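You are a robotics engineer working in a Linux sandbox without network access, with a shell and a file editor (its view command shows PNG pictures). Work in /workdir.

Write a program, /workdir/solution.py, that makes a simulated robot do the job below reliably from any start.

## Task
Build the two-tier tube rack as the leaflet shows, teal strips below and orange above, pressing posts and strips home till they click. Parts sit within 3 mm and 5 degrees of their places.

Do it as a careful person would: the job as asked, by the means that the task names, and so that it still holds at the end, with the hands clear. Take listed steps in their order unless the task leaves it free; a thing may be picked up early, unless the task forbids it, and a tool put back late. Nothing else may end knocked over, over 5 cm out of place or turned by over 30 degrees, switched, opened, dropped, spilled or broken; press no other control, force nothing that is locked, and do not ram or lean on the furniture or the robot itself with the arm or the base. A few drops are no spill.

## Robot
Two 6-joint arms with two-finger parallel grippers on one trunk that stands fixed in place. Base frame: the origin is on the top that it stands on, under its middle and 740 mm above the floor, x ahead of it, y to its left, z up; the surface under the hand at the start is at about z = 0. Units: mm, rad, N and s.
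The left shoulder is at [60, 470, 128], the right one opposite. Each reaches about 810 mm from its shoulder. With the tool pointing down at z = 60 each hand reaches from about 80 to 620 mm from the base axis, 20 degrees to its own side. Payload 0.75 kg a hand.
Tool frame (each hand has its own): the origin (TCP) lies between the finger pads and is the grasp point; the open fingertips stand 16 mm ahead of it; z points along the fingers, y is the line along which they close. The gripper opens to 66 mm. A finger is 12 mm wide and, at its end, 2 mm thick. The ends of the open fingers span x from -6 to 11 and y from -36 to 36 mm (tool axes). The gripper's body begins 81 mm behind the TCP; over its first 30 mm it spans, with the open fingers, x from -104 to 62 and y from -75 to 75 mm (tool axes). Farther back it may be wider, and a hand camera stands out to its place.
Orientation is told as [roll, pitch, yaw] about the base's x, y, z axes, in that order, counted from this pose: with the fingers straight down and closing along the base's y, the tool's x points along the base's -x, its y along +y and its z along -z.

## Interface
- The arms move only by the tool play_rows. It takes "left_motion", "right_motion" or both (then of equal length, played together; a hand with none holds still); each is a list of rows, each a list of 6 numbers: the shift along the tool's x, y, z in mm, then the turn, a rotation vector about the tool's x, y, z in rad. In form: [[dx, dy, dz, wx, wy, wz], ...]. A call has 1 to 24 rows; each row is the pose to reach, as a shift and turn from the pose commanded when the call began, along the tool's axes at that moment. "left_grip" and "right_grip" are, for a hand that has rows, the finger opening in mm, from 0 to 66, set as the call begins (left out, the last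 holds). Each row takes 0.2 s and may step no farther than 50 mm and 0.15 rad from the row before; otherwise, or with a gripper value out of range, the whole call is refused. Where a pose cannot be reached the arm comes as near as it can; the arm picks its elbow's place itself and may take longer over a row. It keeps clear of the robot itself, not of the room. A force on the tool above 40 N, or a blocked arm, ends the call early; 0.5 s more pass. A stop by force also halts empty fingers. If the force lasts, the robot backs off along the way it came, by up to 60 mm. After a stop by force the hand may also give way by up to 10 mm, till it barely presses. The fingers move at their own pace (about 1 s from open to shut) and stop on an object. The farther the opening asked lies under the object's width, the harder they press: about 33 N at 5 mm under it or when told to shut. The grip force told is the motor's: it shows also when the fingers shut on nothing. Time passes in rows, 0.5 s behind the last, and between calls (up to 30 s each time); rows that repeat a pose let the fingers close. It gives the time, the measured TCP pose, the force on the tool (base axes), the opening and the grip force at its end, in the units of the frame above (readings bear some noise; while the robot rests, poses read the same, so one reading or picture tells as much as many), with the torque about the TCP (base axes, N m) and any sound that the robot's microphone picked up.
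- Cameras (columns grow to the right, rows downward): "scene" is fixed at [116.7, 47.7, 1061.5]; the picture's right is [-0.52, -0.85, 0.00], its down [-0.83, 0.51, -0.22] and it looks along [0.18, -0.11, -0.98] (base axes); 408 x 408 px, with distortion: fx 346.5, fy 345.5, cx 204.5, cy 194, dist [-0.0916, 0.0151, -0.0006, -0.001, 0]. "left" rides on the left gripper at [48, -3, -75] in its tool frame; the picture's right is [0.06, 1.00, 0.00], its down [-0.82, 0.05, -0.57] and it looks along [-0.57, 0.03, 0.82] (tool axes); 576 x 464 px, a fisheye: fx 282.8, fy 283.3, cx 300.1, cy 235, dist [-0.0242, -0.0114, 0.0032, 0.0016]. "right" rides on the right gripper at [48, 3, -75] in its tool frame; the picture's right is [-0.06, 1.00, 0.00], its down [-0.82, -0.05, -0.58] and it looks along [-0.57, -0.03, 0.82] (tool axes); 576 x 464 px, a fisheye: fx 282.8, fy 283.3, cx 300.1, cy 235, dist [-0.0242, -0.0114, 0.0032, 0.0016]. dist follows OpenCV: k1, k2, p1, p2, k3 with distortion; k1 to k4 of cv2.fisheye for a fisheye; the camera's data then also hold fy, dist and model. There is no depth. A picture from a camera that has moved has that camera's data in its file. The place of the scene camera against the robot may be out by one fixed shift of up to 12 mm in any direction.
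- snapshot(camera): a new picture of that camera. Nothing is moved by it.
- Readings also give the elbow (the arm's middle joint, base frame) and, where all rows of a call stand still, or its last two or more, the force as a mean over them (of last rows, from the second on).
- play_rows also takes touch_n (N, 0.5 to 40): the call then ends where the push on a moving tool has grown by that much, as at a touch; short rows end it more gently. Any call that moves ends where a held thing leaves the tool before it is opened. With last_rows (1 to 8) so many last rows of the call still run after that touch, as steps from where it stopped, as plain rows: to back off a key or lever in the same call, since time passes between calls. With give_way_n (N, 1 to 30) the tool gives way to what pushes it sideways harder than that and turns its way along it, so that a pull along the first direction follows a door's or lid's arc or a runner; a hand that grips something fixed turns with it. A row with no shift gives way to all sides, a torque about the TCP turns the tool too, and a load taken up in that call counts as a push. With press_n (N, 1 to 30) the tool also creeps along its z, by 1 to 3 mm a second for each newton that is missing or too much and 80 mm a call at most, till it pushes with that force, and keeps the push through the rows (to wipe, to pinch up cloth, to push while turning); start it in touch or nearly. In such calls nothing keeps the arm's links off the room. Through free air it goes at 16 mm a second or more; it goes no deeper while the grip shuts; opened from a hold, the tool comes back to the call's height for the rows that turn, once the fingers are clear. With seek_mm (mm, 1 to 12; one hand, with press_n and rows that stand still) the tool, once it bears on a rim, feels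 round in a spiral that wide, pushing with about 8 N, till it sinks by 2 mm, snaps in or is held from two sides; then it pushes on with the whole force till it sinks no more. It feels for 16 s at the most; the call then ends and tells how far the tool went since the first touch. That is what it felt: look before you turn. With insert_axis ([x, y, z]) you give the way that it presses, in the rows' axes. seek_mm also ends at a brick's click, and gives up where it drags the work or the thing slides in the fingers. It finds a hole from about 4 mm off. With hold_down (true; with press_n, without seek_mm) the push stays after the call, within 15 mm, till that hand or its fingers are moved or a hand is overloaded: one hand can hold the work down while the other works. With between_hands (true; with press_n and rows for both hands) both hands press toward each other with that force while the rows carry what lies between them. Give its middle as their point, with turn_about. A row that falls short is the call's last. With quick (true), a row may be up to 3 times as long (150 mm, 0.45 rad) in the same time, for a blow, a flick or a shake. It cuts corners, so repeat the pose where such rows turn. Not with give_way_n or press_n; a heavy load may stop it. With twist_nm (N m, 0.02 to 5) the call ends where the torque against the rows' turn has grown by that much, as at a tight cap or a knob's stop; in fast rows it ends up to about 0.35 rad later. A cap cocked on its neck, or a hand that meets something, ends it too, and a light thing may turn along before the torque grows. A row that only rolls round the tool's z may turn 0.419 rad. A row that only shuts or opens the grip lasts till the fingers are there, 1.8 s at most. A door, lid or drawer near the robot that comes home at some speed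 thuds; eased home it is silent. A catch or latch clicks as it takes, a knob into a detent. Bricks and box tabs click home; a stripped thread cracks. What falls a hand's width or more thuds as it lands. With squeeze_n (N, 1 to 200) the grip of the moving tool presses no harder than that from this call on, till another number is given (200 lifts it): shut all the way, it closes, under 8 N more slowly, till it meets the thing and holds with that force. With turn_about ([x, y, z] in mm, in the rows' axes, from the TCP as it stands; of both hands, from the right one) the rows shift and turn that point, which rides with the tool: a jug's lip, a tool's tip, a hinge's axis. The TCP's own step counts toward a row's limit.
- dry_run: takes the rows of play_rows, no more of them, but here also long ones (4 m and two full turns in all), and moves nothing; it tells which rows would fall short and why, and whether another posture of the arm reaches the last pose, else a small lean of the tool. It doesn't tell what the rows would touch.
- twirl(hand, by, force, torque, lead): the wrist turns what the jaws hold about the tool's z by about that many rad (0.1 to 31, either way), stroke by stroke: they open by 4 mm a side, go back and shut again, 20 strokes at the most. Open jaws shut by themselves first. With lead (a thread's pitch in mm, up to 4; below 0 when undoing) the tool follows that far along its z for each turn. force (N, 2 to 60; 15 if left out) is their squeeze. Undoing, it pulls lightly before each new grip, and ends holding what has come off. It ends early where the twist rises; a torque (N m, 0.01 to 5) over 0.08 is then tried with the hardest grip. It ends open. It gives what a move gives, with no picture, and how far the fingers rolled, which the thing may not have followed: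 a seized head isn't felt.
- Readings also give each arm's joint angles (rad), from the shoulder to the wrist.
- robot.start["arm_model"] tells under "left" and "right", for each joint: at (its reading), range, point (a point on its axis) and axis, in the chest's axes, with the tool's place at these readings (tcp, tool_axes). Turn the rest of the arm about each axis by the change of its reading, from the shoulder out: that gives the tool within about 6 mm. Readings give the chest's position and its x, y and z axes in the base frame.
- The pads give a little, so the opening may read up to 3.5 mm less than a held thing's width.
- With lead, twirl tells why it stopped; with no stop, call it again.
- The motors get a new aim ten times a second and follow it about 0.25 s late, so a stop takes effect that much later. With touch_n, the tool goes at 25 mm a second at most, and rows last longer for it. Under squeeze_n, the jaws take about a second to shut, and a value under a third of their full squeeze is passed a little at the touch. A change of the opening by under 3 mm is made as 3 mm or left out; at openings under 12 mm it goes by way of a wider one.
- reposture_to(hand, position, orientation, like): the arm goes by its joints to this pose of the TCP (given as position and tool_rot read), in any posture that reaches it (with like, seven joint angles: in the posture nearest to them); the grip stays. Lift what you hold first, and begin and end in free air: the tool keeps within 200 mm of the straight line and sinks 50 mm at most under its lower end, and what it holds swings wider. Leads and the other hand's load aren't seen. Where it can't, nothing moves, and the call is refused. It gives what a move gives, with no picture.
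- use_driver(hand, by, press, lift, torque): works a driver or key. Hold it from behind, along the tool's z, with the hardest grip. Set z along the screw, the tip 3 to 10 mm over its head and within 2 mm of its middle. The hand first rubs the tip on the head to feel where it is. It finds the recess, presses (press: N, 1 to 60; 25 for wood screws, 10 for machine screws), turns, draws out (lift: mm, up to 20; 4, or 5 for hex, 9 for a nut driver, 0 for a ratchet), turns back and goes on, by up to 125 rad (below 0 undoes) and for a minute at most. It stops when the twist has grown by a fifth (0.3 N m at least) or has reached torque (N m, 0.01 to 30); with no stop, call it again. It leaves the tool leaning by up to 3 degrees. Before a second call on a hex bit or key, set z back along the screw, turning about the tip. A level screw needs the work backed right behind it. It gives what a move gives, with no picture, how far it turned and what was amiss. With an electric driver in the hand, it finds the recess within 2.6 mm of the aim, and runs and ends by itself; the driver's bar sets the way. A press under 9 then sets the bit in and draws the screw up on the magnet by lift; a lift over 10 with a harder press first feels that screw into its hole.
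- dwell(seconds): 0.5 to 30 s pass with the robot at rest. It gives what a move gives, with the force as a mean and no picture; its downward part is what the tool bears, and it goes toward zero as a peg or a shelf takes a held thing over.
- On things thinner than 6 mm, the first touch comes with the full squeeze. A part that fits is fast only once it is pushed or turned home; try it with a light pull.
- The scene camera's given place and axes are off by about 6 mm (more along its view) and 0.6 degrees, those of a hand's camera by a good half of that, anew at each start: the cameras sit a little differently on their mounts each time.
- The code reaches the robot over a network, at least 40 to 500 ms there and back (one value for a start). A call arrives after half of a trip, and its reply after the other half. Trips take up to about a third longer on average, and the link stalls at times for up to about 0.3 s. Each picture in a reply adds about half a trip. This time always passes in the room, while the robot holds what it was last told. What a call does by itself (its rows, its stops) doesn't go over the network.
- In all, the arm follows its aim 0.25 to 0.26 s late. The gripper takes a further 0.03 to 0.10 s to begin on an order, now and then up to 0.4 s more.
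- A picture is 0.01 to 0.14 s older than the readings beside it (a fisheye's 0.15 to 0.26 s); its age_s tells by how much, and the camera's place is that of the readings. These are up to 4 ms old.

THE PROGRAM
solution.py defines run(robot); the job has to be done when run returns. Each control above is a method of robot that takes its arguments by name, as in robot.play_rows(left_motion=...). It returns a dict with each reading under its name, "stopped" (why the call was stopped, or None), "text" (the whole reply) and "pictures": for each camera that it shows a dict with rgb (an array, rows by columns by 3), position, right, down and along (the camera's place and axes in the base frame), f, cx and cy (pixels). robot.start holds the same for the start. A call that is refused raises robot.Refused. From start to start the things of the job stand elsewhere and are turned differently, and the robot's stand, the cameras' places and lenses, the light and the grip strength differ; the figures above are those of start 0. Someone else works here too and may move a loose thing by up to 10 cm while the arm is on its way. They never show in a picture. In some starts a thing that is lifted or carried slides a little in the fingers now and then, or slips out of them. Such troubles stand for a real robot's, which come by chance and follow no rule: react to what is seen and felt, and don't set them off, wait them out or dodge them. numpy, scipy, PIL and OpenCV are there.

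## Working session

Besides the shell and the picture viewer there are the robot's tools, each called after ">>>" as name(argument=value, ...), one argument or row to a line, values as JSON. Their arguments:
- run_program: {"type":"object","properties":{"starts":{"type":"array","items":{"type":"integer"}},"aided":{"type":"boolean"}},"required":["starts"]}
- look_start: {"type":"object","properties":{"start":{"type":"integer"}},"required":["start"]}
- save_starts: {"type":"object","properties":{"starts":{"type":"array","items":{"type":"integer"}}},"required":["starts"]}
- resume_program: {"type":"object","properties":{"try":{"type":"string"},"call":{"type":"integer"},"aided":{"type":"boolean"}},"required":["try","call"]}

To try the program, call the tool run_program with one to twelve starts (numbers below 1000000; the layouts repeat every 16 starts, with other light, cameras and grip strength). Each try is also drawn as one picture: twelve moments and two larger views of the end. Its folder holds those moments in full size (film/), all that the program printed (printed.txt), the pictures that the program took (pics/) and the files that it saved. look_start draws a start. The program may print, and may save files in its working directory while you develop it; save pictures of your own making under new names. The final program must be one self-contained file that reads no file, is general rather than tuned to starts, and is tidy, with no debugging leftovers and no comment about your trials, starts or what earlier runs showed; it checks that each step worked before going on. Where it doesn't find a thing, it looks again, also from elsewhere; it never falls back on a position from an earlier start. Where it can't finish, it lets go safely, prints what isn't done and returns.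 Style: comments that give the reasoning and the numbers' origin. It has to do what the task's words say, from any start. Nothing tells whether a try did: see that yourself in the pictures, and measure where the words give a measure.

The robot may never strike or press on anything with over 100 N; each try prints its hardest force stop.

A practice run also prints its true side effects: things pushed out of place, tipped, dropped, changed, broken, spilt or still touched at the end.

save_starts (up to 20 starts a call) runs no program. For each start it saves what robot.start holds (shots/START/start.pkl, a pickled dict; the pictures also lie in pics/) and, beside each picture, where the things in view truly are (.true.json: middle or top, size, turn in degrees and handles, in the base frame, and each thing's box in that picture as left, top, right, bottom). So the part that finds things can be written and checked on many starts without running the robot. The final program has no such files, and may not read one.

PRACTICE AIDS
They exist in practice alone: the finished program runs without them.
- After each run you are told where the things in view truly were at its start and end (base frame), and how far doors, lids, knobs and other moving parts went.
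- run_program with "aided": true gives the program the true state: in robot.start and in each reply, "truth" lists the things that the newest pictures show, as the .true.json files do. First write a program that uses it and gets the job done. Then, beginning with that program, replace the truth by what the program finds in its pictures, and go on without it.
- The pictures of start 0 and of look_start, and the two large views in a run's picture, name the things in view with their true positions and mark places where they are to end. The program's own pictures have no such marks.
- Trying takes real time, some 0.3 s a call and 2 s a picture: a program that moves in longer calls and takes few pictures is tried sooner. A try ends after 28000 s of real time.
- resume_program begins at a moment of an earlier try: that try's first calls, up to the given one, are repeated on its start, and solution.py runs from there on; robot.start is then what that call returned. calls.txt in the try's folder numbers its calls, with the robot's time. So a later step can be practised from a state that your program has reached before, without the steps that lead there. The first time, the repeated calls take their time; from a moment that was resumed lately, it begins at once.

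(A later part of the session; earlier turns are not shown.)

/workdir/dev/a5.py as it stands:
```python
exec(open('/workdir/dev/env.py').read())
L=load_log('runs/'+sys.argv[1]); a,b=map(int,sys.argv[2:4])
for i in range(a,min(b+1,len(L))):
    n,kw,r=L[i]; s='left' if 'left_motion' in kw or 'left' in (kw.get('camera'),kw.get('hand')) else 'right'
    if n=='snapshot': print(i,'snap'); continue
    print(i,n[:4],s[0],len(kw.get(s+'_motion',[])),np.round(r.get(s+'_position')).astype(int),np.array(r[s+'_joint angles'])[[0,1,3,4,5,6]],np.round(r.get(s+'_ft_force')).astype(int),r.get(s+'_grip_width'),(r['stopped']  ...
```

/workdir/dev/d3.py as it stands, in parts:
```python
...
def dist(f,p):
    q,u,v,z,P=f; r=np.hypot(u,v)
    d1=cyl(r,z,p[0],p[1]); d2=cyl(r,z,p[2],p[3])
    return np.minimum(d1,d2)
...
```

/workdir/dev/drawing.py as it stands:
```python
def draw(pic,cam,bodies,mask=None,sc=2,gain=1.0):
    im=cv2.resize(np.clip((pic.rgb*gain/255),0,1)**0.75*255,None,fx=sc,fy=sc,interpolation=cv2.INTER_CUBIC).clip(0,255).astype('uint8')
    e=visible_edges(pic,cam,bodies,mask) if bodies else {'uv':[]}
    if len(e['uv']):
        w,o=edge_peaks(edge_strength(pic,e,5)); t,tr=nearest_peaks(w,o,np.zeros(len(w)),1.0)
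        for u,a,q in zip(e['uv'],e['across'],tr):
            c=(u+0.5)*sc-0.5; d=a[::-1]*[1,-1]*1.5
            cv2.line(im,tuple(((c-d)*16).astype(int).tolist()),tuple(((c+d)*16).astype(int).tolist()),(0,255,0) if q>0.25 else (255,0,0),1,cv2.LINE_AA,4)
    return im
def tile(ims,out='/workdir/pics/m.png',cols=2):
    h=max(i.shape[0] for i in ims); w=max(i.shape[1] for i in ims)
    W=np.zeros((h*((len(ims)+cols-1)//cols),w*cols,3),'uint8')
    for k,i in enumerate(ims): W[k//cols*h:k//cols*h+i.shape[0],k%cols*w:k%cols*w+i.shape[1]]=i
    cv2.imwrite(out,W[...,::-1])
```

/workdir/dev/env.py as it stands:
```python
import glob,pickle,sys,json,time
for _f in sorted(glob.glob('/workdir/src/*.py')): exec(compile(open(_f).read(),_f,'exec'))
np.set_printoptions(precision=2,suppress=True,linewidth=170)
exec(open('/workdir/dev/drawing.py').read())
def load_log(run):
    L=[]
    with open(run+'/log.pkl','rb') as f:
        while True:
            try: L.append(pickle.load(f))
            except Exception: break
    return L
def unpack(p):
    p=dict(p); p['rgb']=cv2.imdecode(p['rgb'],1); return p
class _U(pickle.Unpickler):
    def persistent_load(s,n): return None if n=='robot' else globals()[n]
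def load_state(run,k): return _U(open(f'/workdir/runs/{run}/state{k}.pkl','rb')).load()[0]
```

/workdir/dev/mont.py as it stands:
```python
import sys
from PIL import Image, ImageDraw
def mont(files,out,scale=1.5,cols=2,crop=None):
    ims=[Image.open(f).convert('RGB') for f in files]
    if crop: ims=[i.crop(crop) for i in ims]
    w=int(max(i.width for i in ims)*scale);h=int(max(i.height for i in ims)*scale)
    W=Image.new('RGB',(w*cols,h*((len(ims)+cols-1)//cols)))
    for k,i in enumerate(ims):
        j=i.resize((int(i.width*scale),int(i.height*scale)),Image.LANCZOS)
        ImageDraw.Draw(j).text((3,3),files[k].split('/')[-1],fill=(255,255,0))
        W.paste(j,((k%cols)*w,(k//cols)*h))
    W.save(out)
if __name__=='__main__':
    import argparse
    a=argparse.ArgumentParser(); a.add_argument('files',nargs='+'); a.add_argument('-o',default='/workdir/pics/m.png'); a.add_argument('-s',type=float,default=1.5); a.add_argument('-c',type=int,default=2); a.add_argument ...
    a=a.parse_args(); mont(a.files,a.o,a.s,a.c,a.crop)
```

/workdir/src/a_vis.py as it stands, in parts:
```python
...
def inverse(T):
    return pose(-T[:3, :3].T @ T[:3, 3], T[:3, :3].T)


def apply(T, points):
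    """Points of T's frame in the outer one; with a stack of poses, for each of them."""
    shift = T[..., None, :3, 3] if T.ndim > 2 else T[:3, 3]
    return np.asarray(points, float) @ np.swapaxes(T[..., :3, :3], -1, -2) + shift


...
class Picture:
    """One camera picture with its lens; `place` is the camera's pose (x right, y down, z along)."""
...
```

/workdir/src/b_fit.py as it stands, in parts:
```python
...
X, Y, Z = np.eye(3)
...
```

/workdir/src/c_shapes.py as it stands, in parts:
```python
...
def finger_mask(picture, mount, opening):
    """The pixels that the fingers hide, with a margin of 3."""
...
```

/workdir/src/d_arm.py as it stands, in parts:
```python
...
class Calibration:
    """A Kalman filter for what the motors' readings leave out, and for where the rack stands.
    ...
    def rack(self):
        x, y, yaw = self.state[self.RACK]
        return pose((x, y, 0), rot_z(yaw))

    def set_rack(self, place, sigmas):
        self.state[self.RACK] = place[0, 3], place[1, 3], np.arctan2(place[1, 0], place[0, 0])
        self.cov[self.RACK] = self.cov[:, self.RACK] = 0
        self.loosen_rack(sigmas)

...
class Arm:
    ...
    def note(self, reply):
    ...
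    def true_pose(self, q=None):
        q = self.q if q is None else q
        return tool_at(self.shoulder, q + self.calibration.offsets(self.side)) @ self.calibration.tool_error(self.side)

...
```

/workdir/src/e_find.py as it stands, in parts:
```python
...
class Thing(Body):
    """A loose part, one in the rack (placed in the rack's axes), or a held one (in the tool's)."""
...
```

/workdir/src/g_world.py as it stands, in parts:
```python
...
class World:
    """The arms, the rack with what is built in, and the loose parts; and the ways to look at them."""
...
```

```bash
cd /workdir; cat > dev/cases.py <<'E'
exec(open('/workdir/dev/env.py').read())
cv2.setNumThreads(1)
def load_cases(pattern='runs/01[6-9]_*'):
    C=[]
    for r in sorted(glob.glob('/workdir/'+pattern)):
        try: C+=pickle.load(open(r+'/cases.pkl','rb'))
        except FileNotFoundError: pass
    return C
class FArm: pass
def shot_of(c):
    s=Picture(unpack(c['pic'])); s.__class__=Shot; a=FArm(); a.white=c['white']; a.mount=c['mount']; a.opening=c['opening']; s.arm=a
    s.mask=finger_mask(s,c['mount'],c['opening']); s.camera=c['camera']; s.cov=c['cov']; return s
def world_of(c):
    w=World.__new__(World); w.calibration=Calibration(); w.calibration.set_rack(c['rack'],(1,1,.01))
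    w.loose=[Thing(k,p) for k,p in c['loose']]; w.built=[Thing(k,p) for k,p in c['built']]; return w
def true_of(c,centre,word='tube'):
    T=[t for t in c['truth'] if word in t['name']]
    if not T: return None
    t=min(T,key=lambda t:np.linalg.norm(np.array(t['centre'])-centre)); return t
E
python3 - <<'E'
exec(open('/workdir/dev/cases.py').read())
C=load_cases()
print(C[0]['truth'][1])
for c in C:
    if c['what']=='refit' and c['kind']=='tube':
        p=c.get('after',c['place']); t=true_of(c,p[:3,3])
        d=p[:3,3]-t['centre']; u=p[:3,0]
        second=c['args'][0][0,0]<5
        print(c['run'][9:],c['n'],'2nd' if second else '1st','ok' if c['ok'] else 'NO','z',round(c['place'][2,3],1),round(p[2,3],1),t['centre'][2],'tilt',round(np.degrees(abs(p[2,0])),1),t.get('tilt_deg',t.get('tilt')),'along %.0f across %.0f'%(d@u,d@np.cross(Z,u)),end='\n' if second or not c['ok'] else '  |  ')
E
```

```text
{'name': 'long bright tube', 'centre': [384.0, 269.0, 22.0], 'size': [220.0, 12.0, 12.0], 'yaw': -97.0, 'tilt': 0, 'foot_top_z': [16.0, 28.0]}
11 43 1st ok z 13.4 12.8 13.0 tilt 3.2 6 along -4 across 1  |  11 45 2nd ok z 12.8 12.9 13.0 tilt 3.3 6 along -5 across 1
11 80 1st ok z 23.0 23.5 22.0 tilt 0.0 0 along -4 across -3  |  11 83 2nd ok z 23.5 23.7 22.0 tilt 0.0 0 along -4 across -3
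11 113 1st ok z 22.6 23.5 22.0 tilt 0.1 0 along -4 across -4  |  11 115 2nd ok z 23.5 23.5 22.0 tilt 0.1 0 along -4 across -4
11 138 1st ok z 15.7 19.0 22.0 tilt 2.6 0 along -3 across -5  |  11 141 2nd ok z 19.0 18.5 22.0 tilt 2.7 0 along -4 across -6
11 165 1st ok z 20.5 22.3 22.0 tilt 0.2 0 along -3 across 0  |  11 167 2nd ok z 22.3 22.4 22.0 tilt 0.2 0 along -3 across 1
11 554 1st ok z 17.8 21.0 22.0 tilt 0.0 0 along 19 across 1  |  11 556 2nd ok z 21.0 21.0 22.0 tilt 0.0 0 along 20 across 1
11 563 1st ok z 21.0 22.3 22.0 tilt 0.1 0 along 21 across 2  |  11 565 2nd ok z 22.3 22.2 22.0 tilt 0.2 0 along 22 across 2
11 588 1st ok z 23.1 23.3 22.0 tilt 0.2 0 along -4 across -3  |  11 591 2nd ok z 23.3 23.5 22.0 tilt 0.2 0 along -4 across -2
11 613 1st ok z 6.4 6.6 6.0 tilt 0.4 0 along -4 across 1  |  11 615 2nd NO z 6.6 6.6 6.0 tilt 0.4 0 along -4 across 1
11 626 1st NO z 9.9 9.9 6.0 tilt 1.3 0 along -7 across 5
11 638 1st ok z 12.3 11.0 6.0 tilt 2.5 0 along -15 across 1  |  11 641 2nd NO z 11.0 11.0 6.0 tilt 2.5 0 along -15 across 1
11 655 1st ok z 9.5 6.1 6.0 tilt 0.2 0 along -4 across 1  |  11 657 2nd NO z 6.1 6.1 6.0 tilt 0.2 0 along -4 across 1
12 43 1st ok z 20.6 19.8 19.0 tilt 3.7 4 along 8 across 0  |  12 45 2nd ok z 19.8 19.9 19.0 tilt 3.7 4 along 8 across -0
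12 79 1st ok z 6.2 7.6 6.0 tilt 0.8 0 along 0 across -9  |  12 81 2nd ok z 7.6 7.7 6.0 tilt 0.9 0 along 0 across -9
12 115 1st ok z 30.0 26.9 24.0 tilt 0.9 0 along -3 across 6  |  12 117 2nd ok z 26.9 26.9 24.0 tilt 1.0 0 along -3 across 6
12 148 1st ok z 8.2 7.1 6.0 tilt 0.6 0 along 5 across -6  |  12 150 2nd ok z 7.1 6.9 6.0 tilt 0.7 0 along 4 across -6
12 175 1st ok z 8.2 7.6 6.0 tilt 0.2 0 along 2 across -4  |  12 177 2nd ok z 7.6 7.6 6.0 tilt 0.2 0 along 2 across -4
12 200 1st ok z 23.1 22.6 22.0 tilt 0.1 0 along 4 across -4  |  12 203 2nd ok z 22.6 22.7 22.0 tilt 0.1 0 along 4 across -5
12 608 1st ok z 22.1 22.9 22.0 tilt 0.1 0 along 6 across -6  |  12 611 2nd ok z 22.9 23.2 22.0 tilt 0.0 0 along 6 across -6
12 634 1st ok z 22.7 22.8 22.0 tilt 0.1 0 along 4 across -7  |  12 637 2nd ok z 22.8 23.0 22.0 tilt 0.1 0 along 4 across -7
12 659 1st ok z 8.4 7.6 6.0 tilt 0.4 0 along -7 across -5  |  12 661 2nd ok z 7.6 7.8 6.0 tilt 0.3 0 along -8 across -4
12 683 1st ok z 22.3 22.8 22.0 tilt 0.1 0 along 3 across -3  |  12 685 2nd ok z 22.8 22.9 22.0 tilt 0.1 0 along 3 across -3
12 713 1st ok z 22.6 22.4 22.0 tilt 0.3 0 along 4 across -3  |  12 716 2nd ok z 22.4 22.7 22.0 tilt 0.3 0 along 4 across -4
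35 44 1st ok z 10.2 8.6 11.0 tilt 2.5 2 along -7 across -8  |  35 46 2nd ok z 8.6 8.2 11.0 tilt 2.7 2 along -7 across -7
35 70 1st ok z 7.3 8.2 6.0 tilt 1.3 0 along -6 across -6  |  35 72 2nd ok z 8.2 8.1 6.0 tilt 1.2 0 along -6 across -6
35 106 1st ok z 21.7 22.0 22.0 tilt 0.0 0 along -1 across -7  |  35 109 2nd ok z 22.0 22.6 22.0 tilt 0.2 0 along -2 across -6
35 130 1st ok z 20.7 22.4 22.0 tilt 0.4 0 along -3 across -6  |  35 132 2nd ok z 22.4 22.9 22.0 tilt 0.2 0 along -2 across -7
35 155 1st ok z 6.3 5.8 6.0 tilt 0.4 0 along -5 across -5  |  35 157 2nd ok z 5.8 5.8 6.0 tilt 0.4 0 along -5 across -6
36 44 1st ok z 15.3 14.3 14.0 tilt 3.5 5 along -1 across -8  |  36 46 2nd NO z 14.3 14.3 14.0 tilt 3.5 5 along -1 across -8
36 53 1st ok z 14.1 14.5 14.0 tilt 3.4 5 along -2 across -7  |  36 55 2nd NO z 14.5 14.5 14.0 tilt 3.4 5 along -2 across -7
36 62 1st ok z 14.3 13.2 14.0 tilt 3.3 5 along -2 across -8  |  36 64 2nd NO z 13.2 13.2 14.0 tilt 3.3 5 along -2 across -8
36 71 1st ok z 13.7 16.1 14.0 tilt 4.0 5 along -2 across -8  |  36 74 2nd NO z 16.1 16.1 14.0 tilt 4.0 5 along -2 across -8
36 81 1st ok z 14.5 16.9 14.0 tilt 3.9 5 along -2 across -9  |  36 83 2nd ok z 16.9 16.6 14.0 tilt 3.8 5 along -2 across -8
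36 107 1st ok z 13.7 18.4 22.0 tilt 0.7 0 along -2 across -4  |  36 110 2nd ok z 18.4 19.3 22.0 tilt 1.0 0 along -3 across -5
36 144 1st NO z 15.8 15.8 14.0 tilt 0.2 0 along -4 across -5
36 151 1st NO z 15.1 15.1 14.0 tilt 0.3 0 along -2 across -5
36 159 1st NO z 8.6 8.6 9.0 tilt 1.6 2 along 2 across 3
42 43 1st ok z 12.8 13.9 12.0 tilt 3.5 3 along -2 across -3  |  42 46 2nd ok z 13.9 14.2 12.0 tilt 3.3 3 along -2 across -3
42 74 1st ok z 14.8 18.3 22.0 tilt 2.5 0 along -1 across -8  |  42 77 2nd ok z 18.3 17.6 22.0 tilt 2.8 0 along -2 across -7
42 98 1st ok z 18.2 23.0 22.0 tilt 0.2 0 along -2 across -7  |  42 100 2nd ok z 23.0 23.3 22.0 tilt 0.2 0 along -1 across -6
42 124 1st ok z 6.7 6.2 6.0 tilt 0.7 0 along -2 across -3  |  42 126 2nd ok z 6.2 6.1 6.0 tilt 0.7 0 along -2 across -2
42 146 1st ok z 6.1 5.6 6.0 tilt 0.0 23 along 0 across -7  |  42 148 2nd ok z 5.6 6.1 6.0 tilt 0.2 23 along 1 across -5
42 534 1st ok z 7.6 7.5 6.0 tilt 0.2 90 along -2 across -8  |  42 537 2nd ok z 7.5 7.3 6.0 tilt 0.2 90 along -2 across -6
42 560 1st ok z 22.5 22.7 22.0 tilt 0.0 0 along -1 across -6  |  42 563 2nd ok z 22.7 22.8 22.0 tilt 0.1 0 along -1 across -7
42 587 1st ok z 18.8 21.3 22.0 tilt 0.9 0 along -3 across -4  |  42 590 2nd ok z 21.3 22.1 22.0 tilt 0.5 0 along -4 across -5
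7 44 1st ok z 11.3 10.0 10.0 tilt 1.4 2 along 2 across -6  |  7 46 2nd ok z 10.0 10.0 10.0 tilt 1.4 2 along 2 across -6
7 76 1st ok z 12.7 12.9 14.0 tilt 0.4 0 along -3 across -0  |  7 78 2nd ok z 12.9 12.6 14.0 tilt 0.3 0 along -4 across 0
7 100 1st ok z 21.7 22.2 22.0 tilt 0.1 0 along -3 across -3  |  7 102 2nd ok z 22.2 22.4 22.0 tilt 0.1 0 along -3 across -3
7 132 1st ok z 7.2 5.8 6.0 tilt 0.1 0 along -3 across -3  |  7 134 2nd ok z 5.8 5.9 6.0 tilt 0.1 0 along -3 across -3
7 158 1st ok z 21.9 23.3 22.0 tilt 0.1 0 along -4 across -4  |  7 160 2nd ok z 23.3 23.1 22.0 tilt 0.2 0 along -4 across -4
7 503 1st ok z 21.7 22.1 22.0 tilt 0.0 0 along -3 across -5  |  7 505 2nd ok z 22.1 22.1 22.0 tilt 0.0 0 along -3 across -5
7 531 1st ok z 21.8 24.2 22.0 tilt 0.5 0 along -3 across -4  |  7 533 2nd ok z 24.2 24.8 22.0 tilt 0.3 0 along -3 across -4
7 598 1st ok z 24.5 22.1 22.0 tilt 0.6 0 along 3 across 4  |  7 600 2nd ok z 22.1 22.1 22.0 tilt 0.5 0 along 4 across 4
7 621 1st ok z 21.6 24.5 22.0 tilt 0.3 0 along -4 across -4  |  7 623 2nd ok z 24.5 24.7 22.0 tilt 0.3 0 along -4 across -4
7 647 1st ok z 22.3 22.1 22.0 tilt 0.1 0 along -3 across -3  |  7 650 2nd ok z 22.1 22.7 22.0 tilt 0.0 0 along -2 across -3
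7 670 1st ok z 6.1 5.7 6.0 tilt 0.3 0 along -2 across -3  |  7 673 2nd ok z 5.7 5.8 6.0 tilt 0.3 0 along -2 across -3
7 695 1st ok z 5.8 5.0 6.0 tilt 0.2 0 along -2 across -3  |  7 699 2nd ok z 5.0 5.4 6.0 tilt 0.2 0 along -2 across -3
7 721 1st ok z 5.4 7.6 6.0 tilt 0.6 0 along -2 across -3  |  7 724 2nd ok z 7.6 7.2 6.0 tilt 0.7 0 along -2 across -3
7 745 1st ok z 7.2 7.7 6.0 tilt 0.9 0 along -2 across -3  |  7 748 2nd ok z 7.7 7.7 6.0 tilt 0.8 0 along -2 across -4
7 770 1st ok z 7.7 5.1 6.0 tilt 0.9 0 along -2 across -2  |  7 773 2nd ok z 5.1 5.1 6.0 tilt 0.8 0 along -2 across -3
8 44 1st ok z 9.8 11.3 10.0 tilt 1.1 2 along -3 across -2  |  8 46 2nd ok z 11.3 11.3 10.0 tilt 1.1 2 along -3 across -3
8 80 1st ok z 11.3 14.5 18.0 tilt 0.6 6 along -0 across 0  |  8 82 2nd NO z 14.5 14.5 18.0 tilt 0.6 6 along -0 across 0
8 90 1st ok z 14.9 17.0 18.0 tilt 1.1 6 along -4 across 1  |  8 92 2nd ok z 17.0 16.9 18.0 tilt 1.0 6 along -5 across 1
8 151 1st ok z 24.5 23.3 18.0 tilt 1.8 6 along -1 across 2  |  8 153 2nd ok z 23.3 23.2 18.0 tilt 1.8 6 along -2 across 2
8 213 1st ok z 24.1 22.9 14.0 tilt 0.9 68 along -4 across 3  |  8 215 2nd ok z 22.9 22.8 14.0 tilt 0.8 68 along -4 across 3
8 228 1st ok z 9.5 8.3 6.0 tilt 0.7 153 along -4 across 3  |  8 230 2nd ok z 8.3 8.2 6.0 tilt 0.6 153 along -4 across 3
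8 251 1st ok z 8.5 6.7 6.0 tilt 0.7 0 along -0 across -2  |  8 253 2nd NO z 6.7 6.7 6.0 tilt 0.7 0 along -0 across -2
8 260 1st ok z 7.1 7.0 6.0 tilt 1.0 0 along -1 across -1  |  8 262 2nd NO z 7.0 7.0 6.0 tilt 1.0 0 along -1 across -1
8 269 1st ok z 6.9 6.6 6.0 tilt 0.7 0 along -0 across -2  |  8 271 2nd NO z 6.6 6.6 6.0 tilt 0.7 0 along -0 across -2
8 278 1st ok z 6.0 5.5 6.0 tilt 0.4 0 along -1 across -2  |  8 280 2nd ok z 5.5 5.4 6.0 tilt 0.5 0 along -1 across -2
8 303 1st ok z 7.9 7.0 6.0 tilt 0.3 0 along -2 across 1  |  8 305 2nd ok z 7.0 7.0 6.0 tilt 0.3 0 along -2 across 1
8 351 1st ok z 21.7 22.3 22.0 tilt 0.1 0 along -4 across 5  |  8 353 2nd ok z 22.3 22.2 22.0 tilt 0.2 0 along -3 across 5
8 796 1st ok z 21.4 25.8 22.0 tilt 1.1 0 along -2 across -1  |  8 798 2nd ok z 25.8 26.0 22.0 tilt 1.0 0 along -2 across -1
8 822 1st ok z 22.7 21.9 22.0 tilt 0.3 0 along -2 across 5  |  8 824 2nd ok z 21.9 22.1 22.0 tilt 0.3 0 along -2 across 5
8 846 1st ok z 7.5 6.1 6.0 tilt 0.2 0 along -1 across 5  |  
```

```bash
cd /workdir; python3 dev/mont.py runs/016_start36/fit0064_0.jpg runs/016_start36/fit0144_0.jpg runs/016_start8/fit0082_0.jpg runs/016_start8/fit0253_0.jpg runs/016_start11/fit0554_0.jpg runs/016_start11/fit0138_0.jpg -s 0.72 -c 3 -o pics/m.png; cat dev/drawing.py
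```

```text
def draw(pic,cam,bodies,mask=None,sc=2,gain=1.0):
    im=cv2.resize(np.clip((pic.rgb*gain/255),0,1)**0.75*255,None,fx=sc,fy=sc,interpolation=cv2.INTER_CUBIC).clip(0,255).astype('uint8')
    e=visible_edges(pic,cam,bodies,mask) if bodies else {'uv':[]}
    if len(e['uv']):
        w,o=edge_peaks(edge_strength(pic,e,5)); t,tr=nearest_peaks(w,o,np.zeros(len(w)),1.0)
        for u,a,q in zip(e['uv'],e['across'],tr):
            c=(u+0.5)*sc-0.5; d=a[::-1]*[1,-1]*1.5
            cv2.line(im,tuple(((c-d)*16).astype(int).tolist()),tuple(((c+d)*16).astype(int).tolist()),(0,255,0) if q>0.25 else (255,0,0),1,cv2.LINE_AA,4)
    return im
def tile(ims,out='/workdir/pics/m.png',cols=2):
    h=max(i.shape[0] for i in ims); w=max(i.shape[1] for i in ims)
    W=np.zeros((h*((len(ims)+cols-1)//cols),w*cols,3),'uint8')
    for k,i in enumerate(ims): W[k//cols*h:k//cols*h+i.shape[0],k%cols*w:k%cols*w+i.shape[1]]=i
    cv2.imwrite(out,W[...,::-1])
```

View /workdir/pics/m.png

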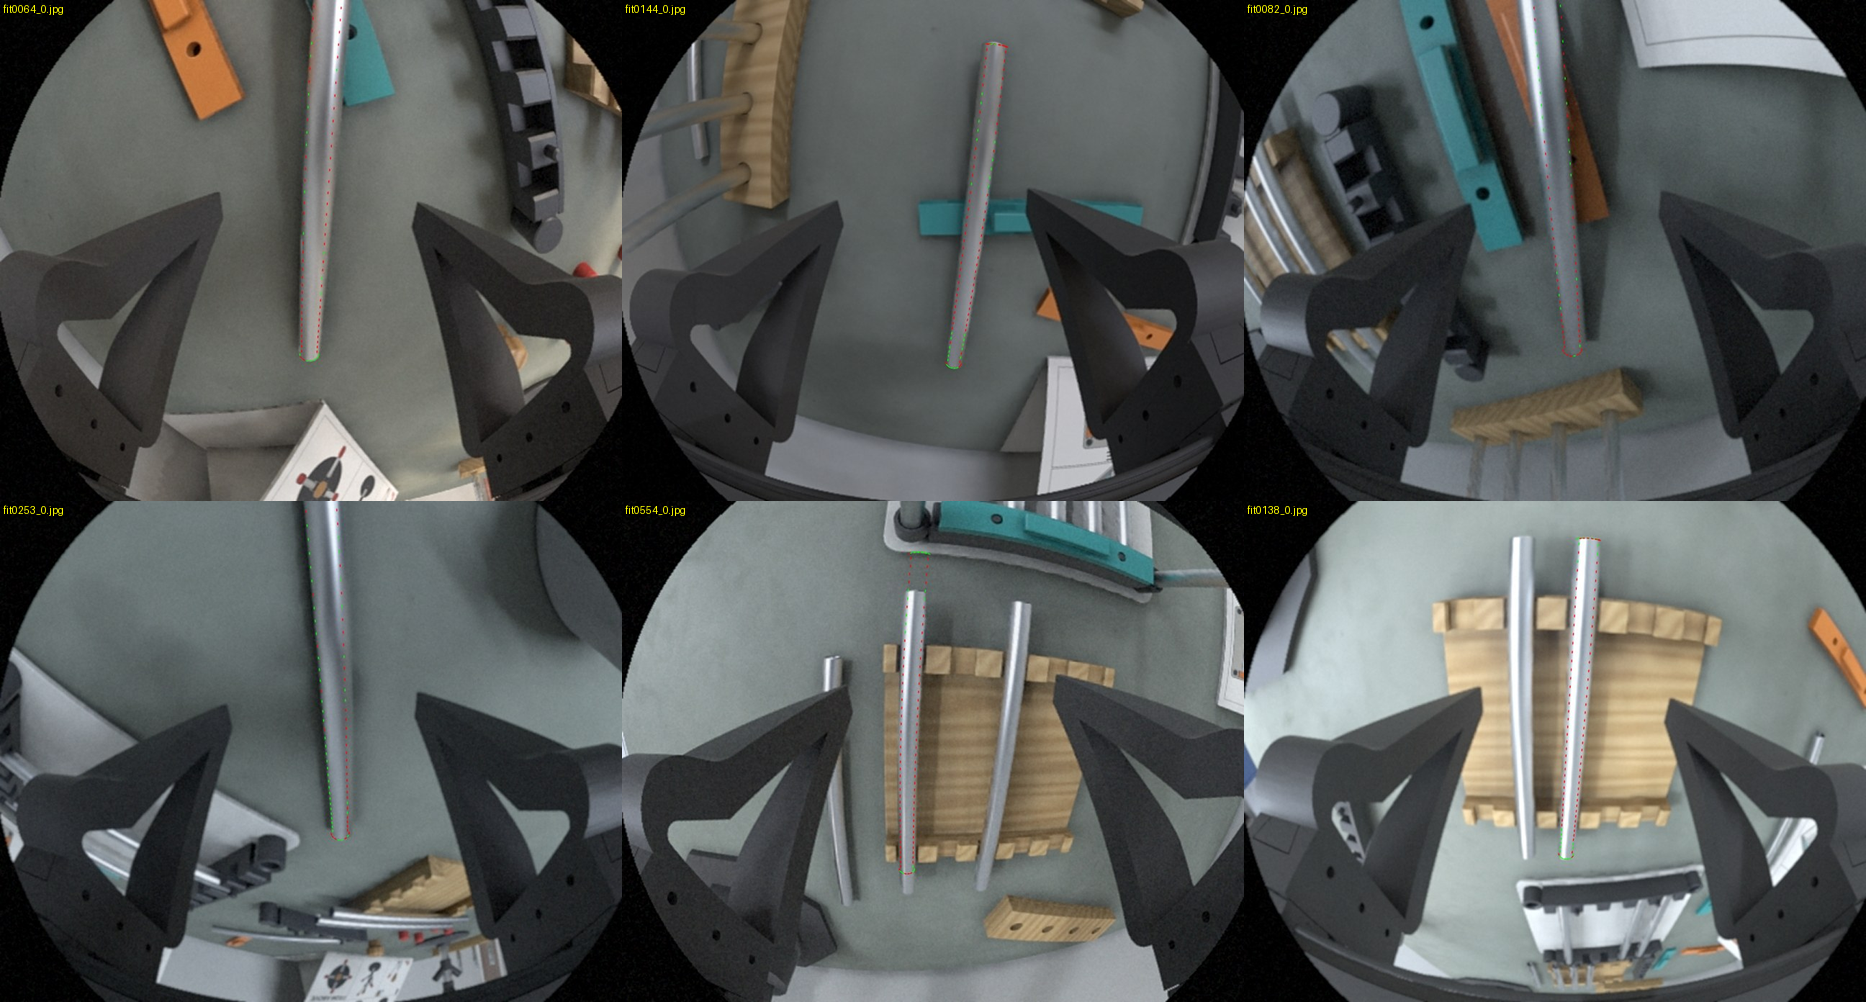

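```bash
cd /workdir; python3 - <<'E'
exec(open('/workdir/dev/cases.py').read())
C=load_cases()
last=None
for c in C:
    if c['what']=='load' and c['kind']=='tube':
        b=[t for t in c['truth'] if 'base' in t['name']]
        if not b: continue
        off=np.r_[c['rack'][:2,3]-b[0]['centre'][:2],0]
        out=[]
        for k in ('place','after'):
            p=c['tool']@c[k]; t=true_of(c,p[:3,3]-off)
            d=p[:3,3]-off-t['centre']; u=p[:3,0]*np.sign(-c[k][0,0])
            inc=np.degrees(np.arcsin(min((t['foot_top_z'][1]-t['foot_top_z'][0]-12)/220,1)))
            out.append('al %3.0f z %3.0f inc %4.1f'%(d@u,d[2],np.degrees(u[2])))
        new=(c['run'],c['lid'])!=last; last=(c['run'],c['lid'])
        if new: print('\n'+c['run'][9:],c['n'],'hold',c['place'][:3,3].round(),end=' ')
        print('[%s > %s |%.1f]'%(out[0] if new else '',out[1],inc),end='')
E
```

```text
11 53 hold [ 3.  0. 11.] [al   1 z   1 inc -3.5 > al   1 z   1 inc -3.4 |3.6][ > al   1 z   1 inc -0.8 |0.8]
11 90 hold [ 4. -0. 12.] [al  -1 z   0 inc -1.9 > al  -1 z   1 inc -1.7 |2.6][ > al  -1 z   1 inc  0.2 |0.8]
11 123 hold [3. 0. 6.] [al  -0 z   1 inc -9.8 > al  -1 z   1 inc -9.8 |10.5][ > al  -1 z   1 inc -0.4 |0.5]
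11 147 hold [ 3. -0. 12.] [al   1 z  -5 inc -4.3 > al   1 z  -5 inc -4.0 |2.6][ > al   0 z  -4 inc -0.0 |2.9]
11 174 hold [ 4. -0. 10.] [al  -0 z  -0 inc -8.1 > al  -0 z   0 inc -8.2 |8.4][ > al  -1 z   2 inc -0.1 |0.3]
11 571 hold [2. 0. 7.] [al -25 z   6 inc -15.8 > al -25 z   7 inc -15.4 |16.1][ > al -25 z   2 inc -0.2 |0.8]
11 597 hold [ 3. -0.  7.] [al   1 z  -0 inc -5.0 > al   1 z   0 inc -5.2 |5.7][ > al   1 z   0 inc  0.2 |0.5]
12 52 hold [ 5.  0. 13.] [al  -0 z   1 inc -3.7 > al  -1 z   1 inc -3.8 |3.9][ > al  -1 z   1 inc -0.3 |0.3]
12 88 hold [ 4. -0. 10.] [al  -2 z   2 inc -8.9 > al  -3 z   2 inc -9.4 |9.9][ > al  -4 z   3 inc -0.6 |1.0]
12 125 hold [ 2.  0. 14.] [al  -2 z   1 inc 22.0 > al  -2 z   0 inc 21.1 |21.3][ > al  -3 z   2 inc  0.2 |1.0]
12 159 hold [ 3.  0. 12.] [al   0 z   1 inc -5.7 > al   1 z   1 inc -5.3 |5.5][ > al   0 z   1 inc  0.1 |0.5]
12 184 hold [23. -0. 20.] [al   1 z   0 inc -1.0 > al   1 z   0 inc -0.8 |1.6][ > al  -0 z   1 inc  0.3 |1.0]
12 212 hold [3. 0. 8.] [al   0 z   0 inc -4.4 > al   0 z   0 inc -4.2 |4.7][ > al   0 z   1 inc -0.3 |0.5]
12 619 hold [-16.   0.  10.] [al  -1 z   1 inc 18.0 > al  -2 z  -0 inc 16.6 |17.5][ > al  -1 z   1 inc -0.2 |0.5]
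12 643 hold [ 3. -0.  9.] [al  -1 z   0 inc  6.4 > al  -1 z   0 inc  6.4 |7.3][ > al  -0 z   0 inc -0.0 |0.8]
12 667 hold [ 2. -0. 10.] [al   2 z   0 inc -12.8 > al   2 z   1 inc -12.9 |13.1][ > al   0 z   1 inc  0.5 |1.6]
12 696 hold [23.  0. 16.] [al   0 z   0 inc -7.7 > al   0 z   1 inc -7.8 |8.1][ > al  -0 z  -1 inc  0.5 |1.0]
12 722 hold [-15.  -0.  23.] [al   0 z  -0 inc -2.1 > al   0 z  -0 inc -2.1 |2.6][ > al  -1 z  -0 inc -0.4 |0.8]
35 55 hold [-17.   0.   9.] [al  -0 z   1 inc  1.8 > al   0 z   1 inc  1.8 |2.9][ > al  -0 z   1 inc  1.1 |1.8]
35 81 hold [ 5.  0. 11.] [al  -3 z  -1 inc -15.7 > al  -2 z  -0 inc -15.7 |17.2][ > al  -3 z   2 inc -0.5 |1.3]
35 116 hold [ 3.  0. 10.] [al   0 z  -0 inc -3.9 > al   0 z   0 inc -3.9 |4.7][ > al  -1 z   1 inc -0.3 |1.0]
35 139 hold [4. 0. 7.] [al   1 z  -0 inc -9.9 > al   1 z   0 inc -9.9 |10.2][ > al  -0 z   3 inc -0.2 |0.3]
35 166 hold [-16.   0.  19.] [al  -1 z  -0 inc  0.6 > al  -1 z   0 inc  0.8 |0.8][ > al  -1 z   2 inc -0.2 |0.3]
36 91 hold [ 2.  0. 11.] [al   2 z   1 inc -13.5 > al   2 z   2 inc -13.6 |13.4][ > al   0 z   2 inc  0.2 |1.0]
36 119 hold [ 2.  0. 12.] [al   3 z  -3 inc -3.3 > al   2 z   2 inc -5.3 |5.0][ > al  -0 z   3 inc -0.4 |1.8]
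42 56 hold [ 3.  0. 12.] [al   0 z   0 inc  0.2 > al   0 z   0 inc  0.0 |0.5][ > al  -1 z   2 inc  0.2 |0.5]
42 84 hold [-16.  -0.  16.] [al  -1 z  -5 inc -0.0 > al  -0 z   1 inc  2.2 |3.1][ > al  -1 z   2 inc -0.1 |1.0]
42 107 hold [ 3. -0.  7.] [al   1 z   0 inc -20.8 > al   0 z   1 inc -20.8 |21.9][ > al   0 z   2 inc -0.2 |0.3]
42 132 hold [ 4. -0. 13.] [al   0 z  -2 inc -20.6 > al   1 z  -2 inc -20.6 |22.4][ > al  -0 z   1 inc  0.3 |1.0]
42 154 hold [24. -0. 10.] [al  -1 z  -0 inc -3.9 > al  -1 z  -0 inc -3.8 |5.0][ > al  -1 z   0 inc  0.3 |1.0]
42 544 hold [ 4. -0. 10.] [al  -2 z  -0 inc  3.9 > al  -2 z   0 inc  4.2 |3.6][ > al  -1 z   1 inc -0.0 |0.5]
42 570 hold [ 3. -0.  7.] [al  -1 z  -1 inc -2.0 > al  -1 z  -1 inc -1.9 |1.8][ > al  -0 z   0 inc  0.0 |0.3]
7 53 hold [5. 0. 9.] [al   2 z  -1 inc -4.8 > al   2 z  -1 inc -4.7 |5.0][ > al   2 z   2 inc -0.9 |0.5]
7 84 hold [-19.  -0.  16.] [al  -0 z  -0 inc 13.7 > al  -0 z   0 inc 13.6 |14.2][ > al  -0 z   2 inc  0.2 |1.0]
7 114 hold [5. 0. 9.] [al   0 z  -0 inc -7.2 > al   0 z  -1 inc -6.6 |7.0][ > al  -0 z   0 inc  0.1 |0.5]
7 142 hold [ 3.  0. 12.] [al   1 z  -1 inc -15.4 > al   1 z  -1 inc -15.2 |15.6][ > al   1 z  -0 inc -0.3 |0.5]
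7 171 hold [ 2.  0. 12.] [al   1 z   1 inc  4.5 > al   0 z   2 inc  4.4 |5.2][ > al  -1 z   1 inc  0.1 |1.0]
7 514 hold [3. 0. 9.] [al   1 z  -1 inc -5.3 > al   1 z  -1 inc -5.4 |5.5][ > al  -1 z  -0 inc  0.3 |0.5]
7 539 hold [ 2. -0.  8.] [al   0 z   3 inc  6.4 > al  -0 z   3 inc  5.7 |7.0][ > al  -1 z   3 inc -0.5 |0.8][ > al  -0 z   2 inc  1.9 |2.9][ > al  -1 z   4 inc -0.4 |0.3][ > al  -0 z   3 inc -1.7 |1.0]
7 606 hold [23.  0. 14.] [al   0 z  -1 inc -4.7 > al   0 z  -1 inc -4.9 |5.5][ > al  -0 z   3 inc -1.1 |0.3]
7 629 hold [ 3.  0. 12.] [al  -1 z   2 inc  3.5 > al  -1 z   2 inc  3.1 |4.7][ > al  -1 z   2 inc  0.3 |1.8]
7 656 hold [-18.  -0.  11.] [al   1 z  -0 inc -1.3 > al   1 z  -0 inc -1.3 |1.6][ > al   1 z   0 inc  0.0 |1.0]
8 55 hold [ 6. -0.  7.] [al   2 z   0 inc -5.7 > al   2 z   0 inc -5.6 |5.5][ > al   1 z   2 inc -0.2 |0.8]
8 98 hold [ 3.  0. 12.] [al   1 z  -1 inc  8.0 > al   1 z   4 inc 10.3 |13.1][ > al   0 z   6 inc -0.2 |3.1][ > al   1 z   8 inc  7.2 |7.3][ > al   0 z   9 inc -0.2 |0.8][ > al  -6 z   7 inc -2.3 |0.5]
8 162 hold [ 3.  0. 15.] [al   4 z   3 inc -6.0 > al   5 z   4 inc -5.1 |1.8][ > al   5 z   4 inc -0.3 |3.6][ > al   3 z   3 inc -7.8 |11.0][ > al   5 z   4 inc  0.2 |3.1][ > al  -1 z   6 inc  1.4 |4.7]
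8 236 hold [-37.   0.  11.] [al   1 z   2 inc 14.5 > al   1 z   2 inc 14.1 |15.8][ > al   1 z   4 inc  0.1 |2.1]
8 287 hold [ 3.  0. 12.] [al   1 z  -1 inc  0.8 > al   1 z   0 inc  1.2 |2.1][ > al  -1 z   3 inc -0.6 |0.8]
8 313 hold [23. -0.  7.] [al   1 z   0 inc  4.8 > al   1 z   0 inc  4.6 |5.2][ > al   1 z   1 inc  0.6 |1.0][ > al  -1 z   4 inc -10.7 |11.0][ > al  -3 z   4 inc -0.5 |0.8]
8 359 hold [ 4. -0. 11.] [al   1 z  -1 inc -5.5 > al   1 z  -0 inc -4.9 |6.0][ > al   1 z  -0 inc -0.3 |1.0]
8 804 hold [ 3. -0.  8.] [al  -3 z   2 inc 10.5 > al  -3 z   2 inc 10.3 |12.3][ > al  -1 z   3 inc  0.4 |1.8]
8 831 hold [4. 0. 8.] [al   1 z  -1 inc  0.6 > al   1 z  -0 inc  0.5 |0.8][ > al  -1 z  -0 inc -0.1 |0.8]
```

```bash
cd /workdir; cat > dev/dist.py <<'E'
# python3 dev/dist.py RUN... : slides in the hand, and things that moved while not held
exec(open('/workdir/dev/env.py').read())
import os
for run in sys.argv[1:]:
    run=os.path.basename(run); L=load_log('runs/'+run)
    ks=[k for k in range(7) if os.path.exists(f'runs/{run}/state{k}.pkl')]
    if not ks: continue
    job=load_state(run,min(ks[-1],2)); print('==',run,len(L))
    base=[t for t in L[0][2]['truth'] if 'base' in t['name']][0]
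    off=np.r_[load_state(run,0).calibration.rack[:2,3]-base['centre'][:2],0]
    known=[(t['name'],np.array(t['centre']),t['yaw']) for t in L[0][2]['truth']]; rel={}; held={}
    for i,(n,kw,r) in enumerate(L):
        if 'left_position' not in r or not r.get('truth'): continue
        tools={}
        for arm in job.arms:
            arm.note(r); tools[arm.side]=arm.true_pose()
            if 7<arm.opening<21 and r[arm.side+'_grip_force']>15:
                T=[t for t in r['truth'] if 'base' not in t['name']]
                def gap(t): return np.linalg.norm(apply(inverse(tools[arm.side]),t['centre']+off)-[3,0,10]-(Z@tools[arm.side][:3,:3])*(-45 if 'post' in t['name'] else 0))
                if not T: continue
                t=min(T,key=gap)
                if gap(t)>30: continue
                p=apply(inverse(tools[arm.side]),t['centre']+off)
                if arm.side in rel and rel[arm.side][2]==t['name']:
                    d=p-rel[arm.side][0]
                    if np.hypot(d[0],d[2])>3.8: print(' ',i,'slid',t['name'][-4:],d.round(),'down',(-tools[arm.side][2,:3]).round(1),'since',rel[arm.side][1],'dz',round(r[arm.side+'_position'][2]-L[rel[arm.side][1]][2][arm.side+'_position'][2]))
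                rel[arm.side]=(p,i,t['name'])
            else: rel.pop(arm.side,None)
        for t in r['truth']:
            c=np.array(t['centre']); same=[k for k in known if k[0]==t['name']]
            near=min(np.linalg.norm(T[:3,3]-c-off) for T in tools.values())
            k=min(same,key=lambda k:np.linalg.norm(k[1]-c)) if same else None
            if k is None or np.linalg.norm(k[1]-c)>6:
                if near>70 and k is not None and not (c[2]>20 and np.linalg.norm(c[:2]-base['centre'][:2])<150): print(' ',i,'new place',t['name'][-4:],c,'nearest known',k[1],'hand at',round(near))
                known.append((t['name'],c,t['yaw']))
E
python3 dev/dist.py runs/015_* runs/016_* 2>&1 | cut -c1-150 | head -90
```

```text
== 015_start1 449
  251 slid post [-6. -1.  6.] down [-0.8  0.   0.6] since 250 dz 46
  252 slid post [-5.  6. -6.] down [-0.4  0.   0.9] since 251 dz 82
  279 slid post [-5.  2. -4.] down [-0.5  0.1  0.9] since 277 dz 48
  328 new place post [260. 136.   6.] nearest known [315. 112.  71.] hand at 111
  329 new place post [165. 149.   6.] nearest known [260. 136.   6.] hand at 206
  330 new place post [156. 150.   6.] nearest known [165. 149.   6.] hand at 442
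  366 slid post [-7. -3. -2.] down [-0.5  0.2  0.8] since 365 dz 52
  415 new place rail [411. 152.  19.] nearest known [404. 121. 115.] hand at 122
  427 slid rail [ 4. -4.  1.] down [0.1 0.4 0.9] since 426 dz 255
== 015_start10 397
  102 new place post [ 335. -474.   71.] nearest known [ 289. -471.   71.] hand at 297
  261 slid post [ 5. -1.  2.] down [-0.2 -0.2  1. ] since 260 dz 49
  295 slid post [ 6. -1.  3.] down [0.  0.2 1. ] since 294 dz 41
  323 slid post [-5. -3.  0.] down [0.2 0.1 1. ] since 322 dz 32
  324 slid post [ 4.  0. -1.] down [-0.5 -0.   0.8] since 323 dz -12
== 016_start11 661
  175 new place post [ 490. -510.   71.] nearest known [ 448. -491.   71.] hand at 534
== 016_start12 808
  265 new place post [ 414. -435.   71.] nearest known [ 368. -435.   71.] hand at 211
  383 slid post [ 5.  2. -1.] down [ 0.2 -0.1  1. ] since 382 dz 37
  584 slid rail [-1. -0.  4.] down [ 0.1 -0.4  0.9] since 583 dz 211
  666 slid tube [-5. -1. -1.] down [-0.2 -0.2  1. ] since 665 dz 154
== 016_start35 806
  79 slid tube [-3. -0. -3.] down [-0.2  0.2  1. ] since 78 dz 75
  636 slid tube [ 5. -1.  1.] down [0.1 0.1 1. ] since 635 dz 286
== 016_start36 173
  160 new place post [ 444. -439.   71.] nearest known [ 398. -434.   71.] hand at 422
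== 016_start42 753
  333 slid post [4. 1. 2.] down [-0.3  0.   1. ] since 332 dz 67
  370 slid post [-4.  0.  1.] down [ 0.  -0.3  0.9] since 369 dz 290
  404 slid post [ 4. -4.  0.] down [-0.2  0.2  1. ] since 403 dz 22
  693 slid rail [-2. -0. -4.] down [ 0.2 -0.   1. ] since 692 dz -4
== 016_start7 786
  419 slid post [ 0. -1. -4.] down [-0.2 -0.   1. ] since 418 dz -5
== 016_start8 850
  7 new place post [ 463. -525.   71.] nearest known [ 418. -536.   71.] hand at 378
  494 slid post [ 6.  1. -0.] down [-0.4 -0.2  0.9] since 493 dz 60
  533 slid post [ 5. -1.  0.] down [ 0.4 -0.1  0.9] since 532 dz 87
```

```bash
cd /workdir; awk '$1>=305 && $1<=335' runs/015_start1/debug.txt | cut -c1-170 | tail -22; awk '$1>=400 && $1<=420' runs/015_start1/debug.txt | cut -c1-170 | tail -22; python3 dev/a5.py 015_start1 325 329 | cut -c1-190;  python3 dev/a5.py 015_start1 412 416 | cut -c1-190
```

```text
309     over [1.1 1.5 0. ] [ 0.3  2.4 20.3]
310       down [ 5.8  2.3 19.9] [3.2 6.9 7.9]
316     over [-2.2 -0.4  0. ] [-0.7 -0.6 25.8]
317       down [-3.  -1.5 14.9] [2.6 4.4 3.3]
318       down [-4.4 -0.2  4.9] [-5.  -7.3  0.3]
319       down [-2.6  0.8 -0.9] [2.3 3.6 5.8]
320       press 8 [-2.5  1.5 -1.1] [-4.9 -8.3  6.8] False [-0.1  1.2 -1.5  2.7  2.1 -2.7]
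321       press 12 [-2.   1.5 -1.2] [-1.4 -3.7 12.1] False [ 1.3  1.9 -2.2 -0.2  0.3  2.6]
322       press 16 [-1.6  1.7 -0.9] [-2.5 -5.5 15.3] False [ 1.1  2.3 -3.7  1.5  0.8  2.5]
323       press 20 [-1.5  1.8 -1.5] [ 5.1 12.  23.2] False [ 1.2  3.9 -4.6  1.3  1.   2.8]
324       press 24 [-1.5  2.8 -2. ] [-2.1 -1.8 21.3] False [ 1.   3.7 -2.2  7.4  0.8 -7. ]
325       press 28 [-2.5  3.3 -2.7] [ 2.6  6.  26.3] False [ 1.2  3.8 -1.7  6.1  4.  -5.3]
326       press 32 [-17.5   3.5 -29.1] [ 2.7  3.4 18.3] False [-4.1 35.6  7.8 -9.3 25.7 -4.1]
327       eased [-10.6   1.  -23.5] [ 1.8  0.9 -5.8] False 11.2
329 post [0. 0.] right [ 414.5 -441.9   71. ] cost 0.0 seat [-105.  -87.   71.] grasp [ 1.   0.  -0.2] [-51.2   0.    4.7]
331     refit 32 0.56 0.43 [ 0.8 -0.5  0.7] [ 415.2 -442.4   71.7] [57.3  0.1]
333     refit 32 0.5 0.46 [-0.4 -0.1  0.7] [ 414.9 -442.5   72.4] [57.3  0. ]
335     at grasp [-0.4 -0.2 -0.1] [1.4 1.  4.1] 25.7
400     over [0. 0. 0.] [-0.6 -0.3 13.7] [-0.9 -0.3 14.2]
401       down [-1.9 -1.5  6.9] [-1.8 -1.5  8.3] [ 5.6 -5.2  1.6]
402       down [-2.4 -1.8  4.8] [-2.3 -1.8  6.7] [ 1.7 -2.3  5.1]
404     over [-0.  0.  0.] [ 0.1 -0.4 12. ] [ 0.3 -0.4 12.6]
405       down [-2.1 -1.   5.4] [-1.6 -1.   6.1] [-3.1  2.   1.9]
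406       down [-2.1 -1.3 -0.3] [-2.1 -1.3  1.3] [ 1.4 -3.   5.6]
407       press 8 [-1.8 -1.1 -6.3] [-1.8 -1.1 -6.5] [-6.4  5.7  1.7] False [-0.1 13.1  1.3  0.3  0.  -0.1]
408       press 12 [-1.8 -1.1 -8.9] [-1.8 -1.1 -9.7] [-2.9  3.8  3. ] False [ 0.2 18.5  1.9 -0.2 -0.8  0.2]
409       press 16 [ -1.3  -1.  -15.3] [ -1.3  -1.  -17.3] [ 2.5 -1.4  3.5] False [-0.  29.2  7.6  1.8 -5.9 -0.2]
410       press 20 [ -0.3  -1.2 -18.7] [ -0.3  -1.2 -21.4] [-2.8  4.3  2.2] False [ 0.4 35.6  9.6  4.6 -6.1  0.2]
411       press 24 [  0.2  -1.7 -21.2] [  0.6  -1.6 -24.7] [-1.4  3.   3.2] False [ 2.2 41.6  9.4  4.3 -5.8 -0. ]
412       press 28 [  1.1  -2.6 -25.5] [  1.9  -2.5 -29.8] [-1.4  3.7  3.4] False [ 4.6 50.1 10.9  5.3 -7.9 -0.7]
413       press 32 [  1.2  -2.7 -27.2] [  2.   -2.7 -31.5] [ 5.9 -4.   8.1] False [  5.   50.8  15.4   5.3 -13.7  -0.4]
414       eased [ -0.9  -1.6 -13. ] [ -0.1  -1.5 -15.2] [ 0.5 -0.2 -5.3] False 19.1
416 rail [0.3] right [ 604.3 -280.1   -0.6] cost 0.3 seat [-105.    0.  128.] grasp [-0.2  0.  -1. ] [-0.5  0.  20.2]
420     refit 137 0.75 0.68 [0.3 0.9 0.6] [ 604.6 -279.2    0. ] [-0.   0.6]
325 play r 3 [312 118 123] [1.08 0.67 1.04 0.37 0.87 2.56] [ 3  6 26] 11.4  []
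326 play r 3 [313 110  97] [1.07 0.7  1.05 0.35 0.89 2.56] [ 3  3 18] 11.4  []
327 play r 3 [315 114 103] [1.08 0.7  1.05 0.35 0.87 2.56] [ 2  1 -6] 11.2  []
328 play r 2 [314 114 104] [1.08 0.69 1.05 0.36 0.87 2.56] [ 0 -1 -6] 24.2  []
329 play r 4 [314 115 146] [1.08 0.68 0.95 0.33 0.98 2.61] [ 0  0 -5] 24.2  []
412 play l 3 [405 124 119] [ 0.81  0.54  1.15 -0.04  1.52 -2.41] [-1  4  3] 19.1  []
413 play l 3 [405 124 117] [ 0.81  0.54  1.15 -0.04  1.52 -2.41] [ 6 -4  8] 19.1  []
414 play l 3 [404 122 132] [ 0.81  0.52  1.15 -0.04  1.53 -2.41] [ 0  0 -5] 19.1  []
415 play l 2 [405 121 136] [ 0.81  0.52  1.14 -0.04  1.53 -2.41] [ 2 -1 -4] 31.0  []
416 play l 4 [406 120 183] [ 0.81  0.52  0.98 -0.04  1.68 -2.41] [-11  12  -5] 31.0  []
```

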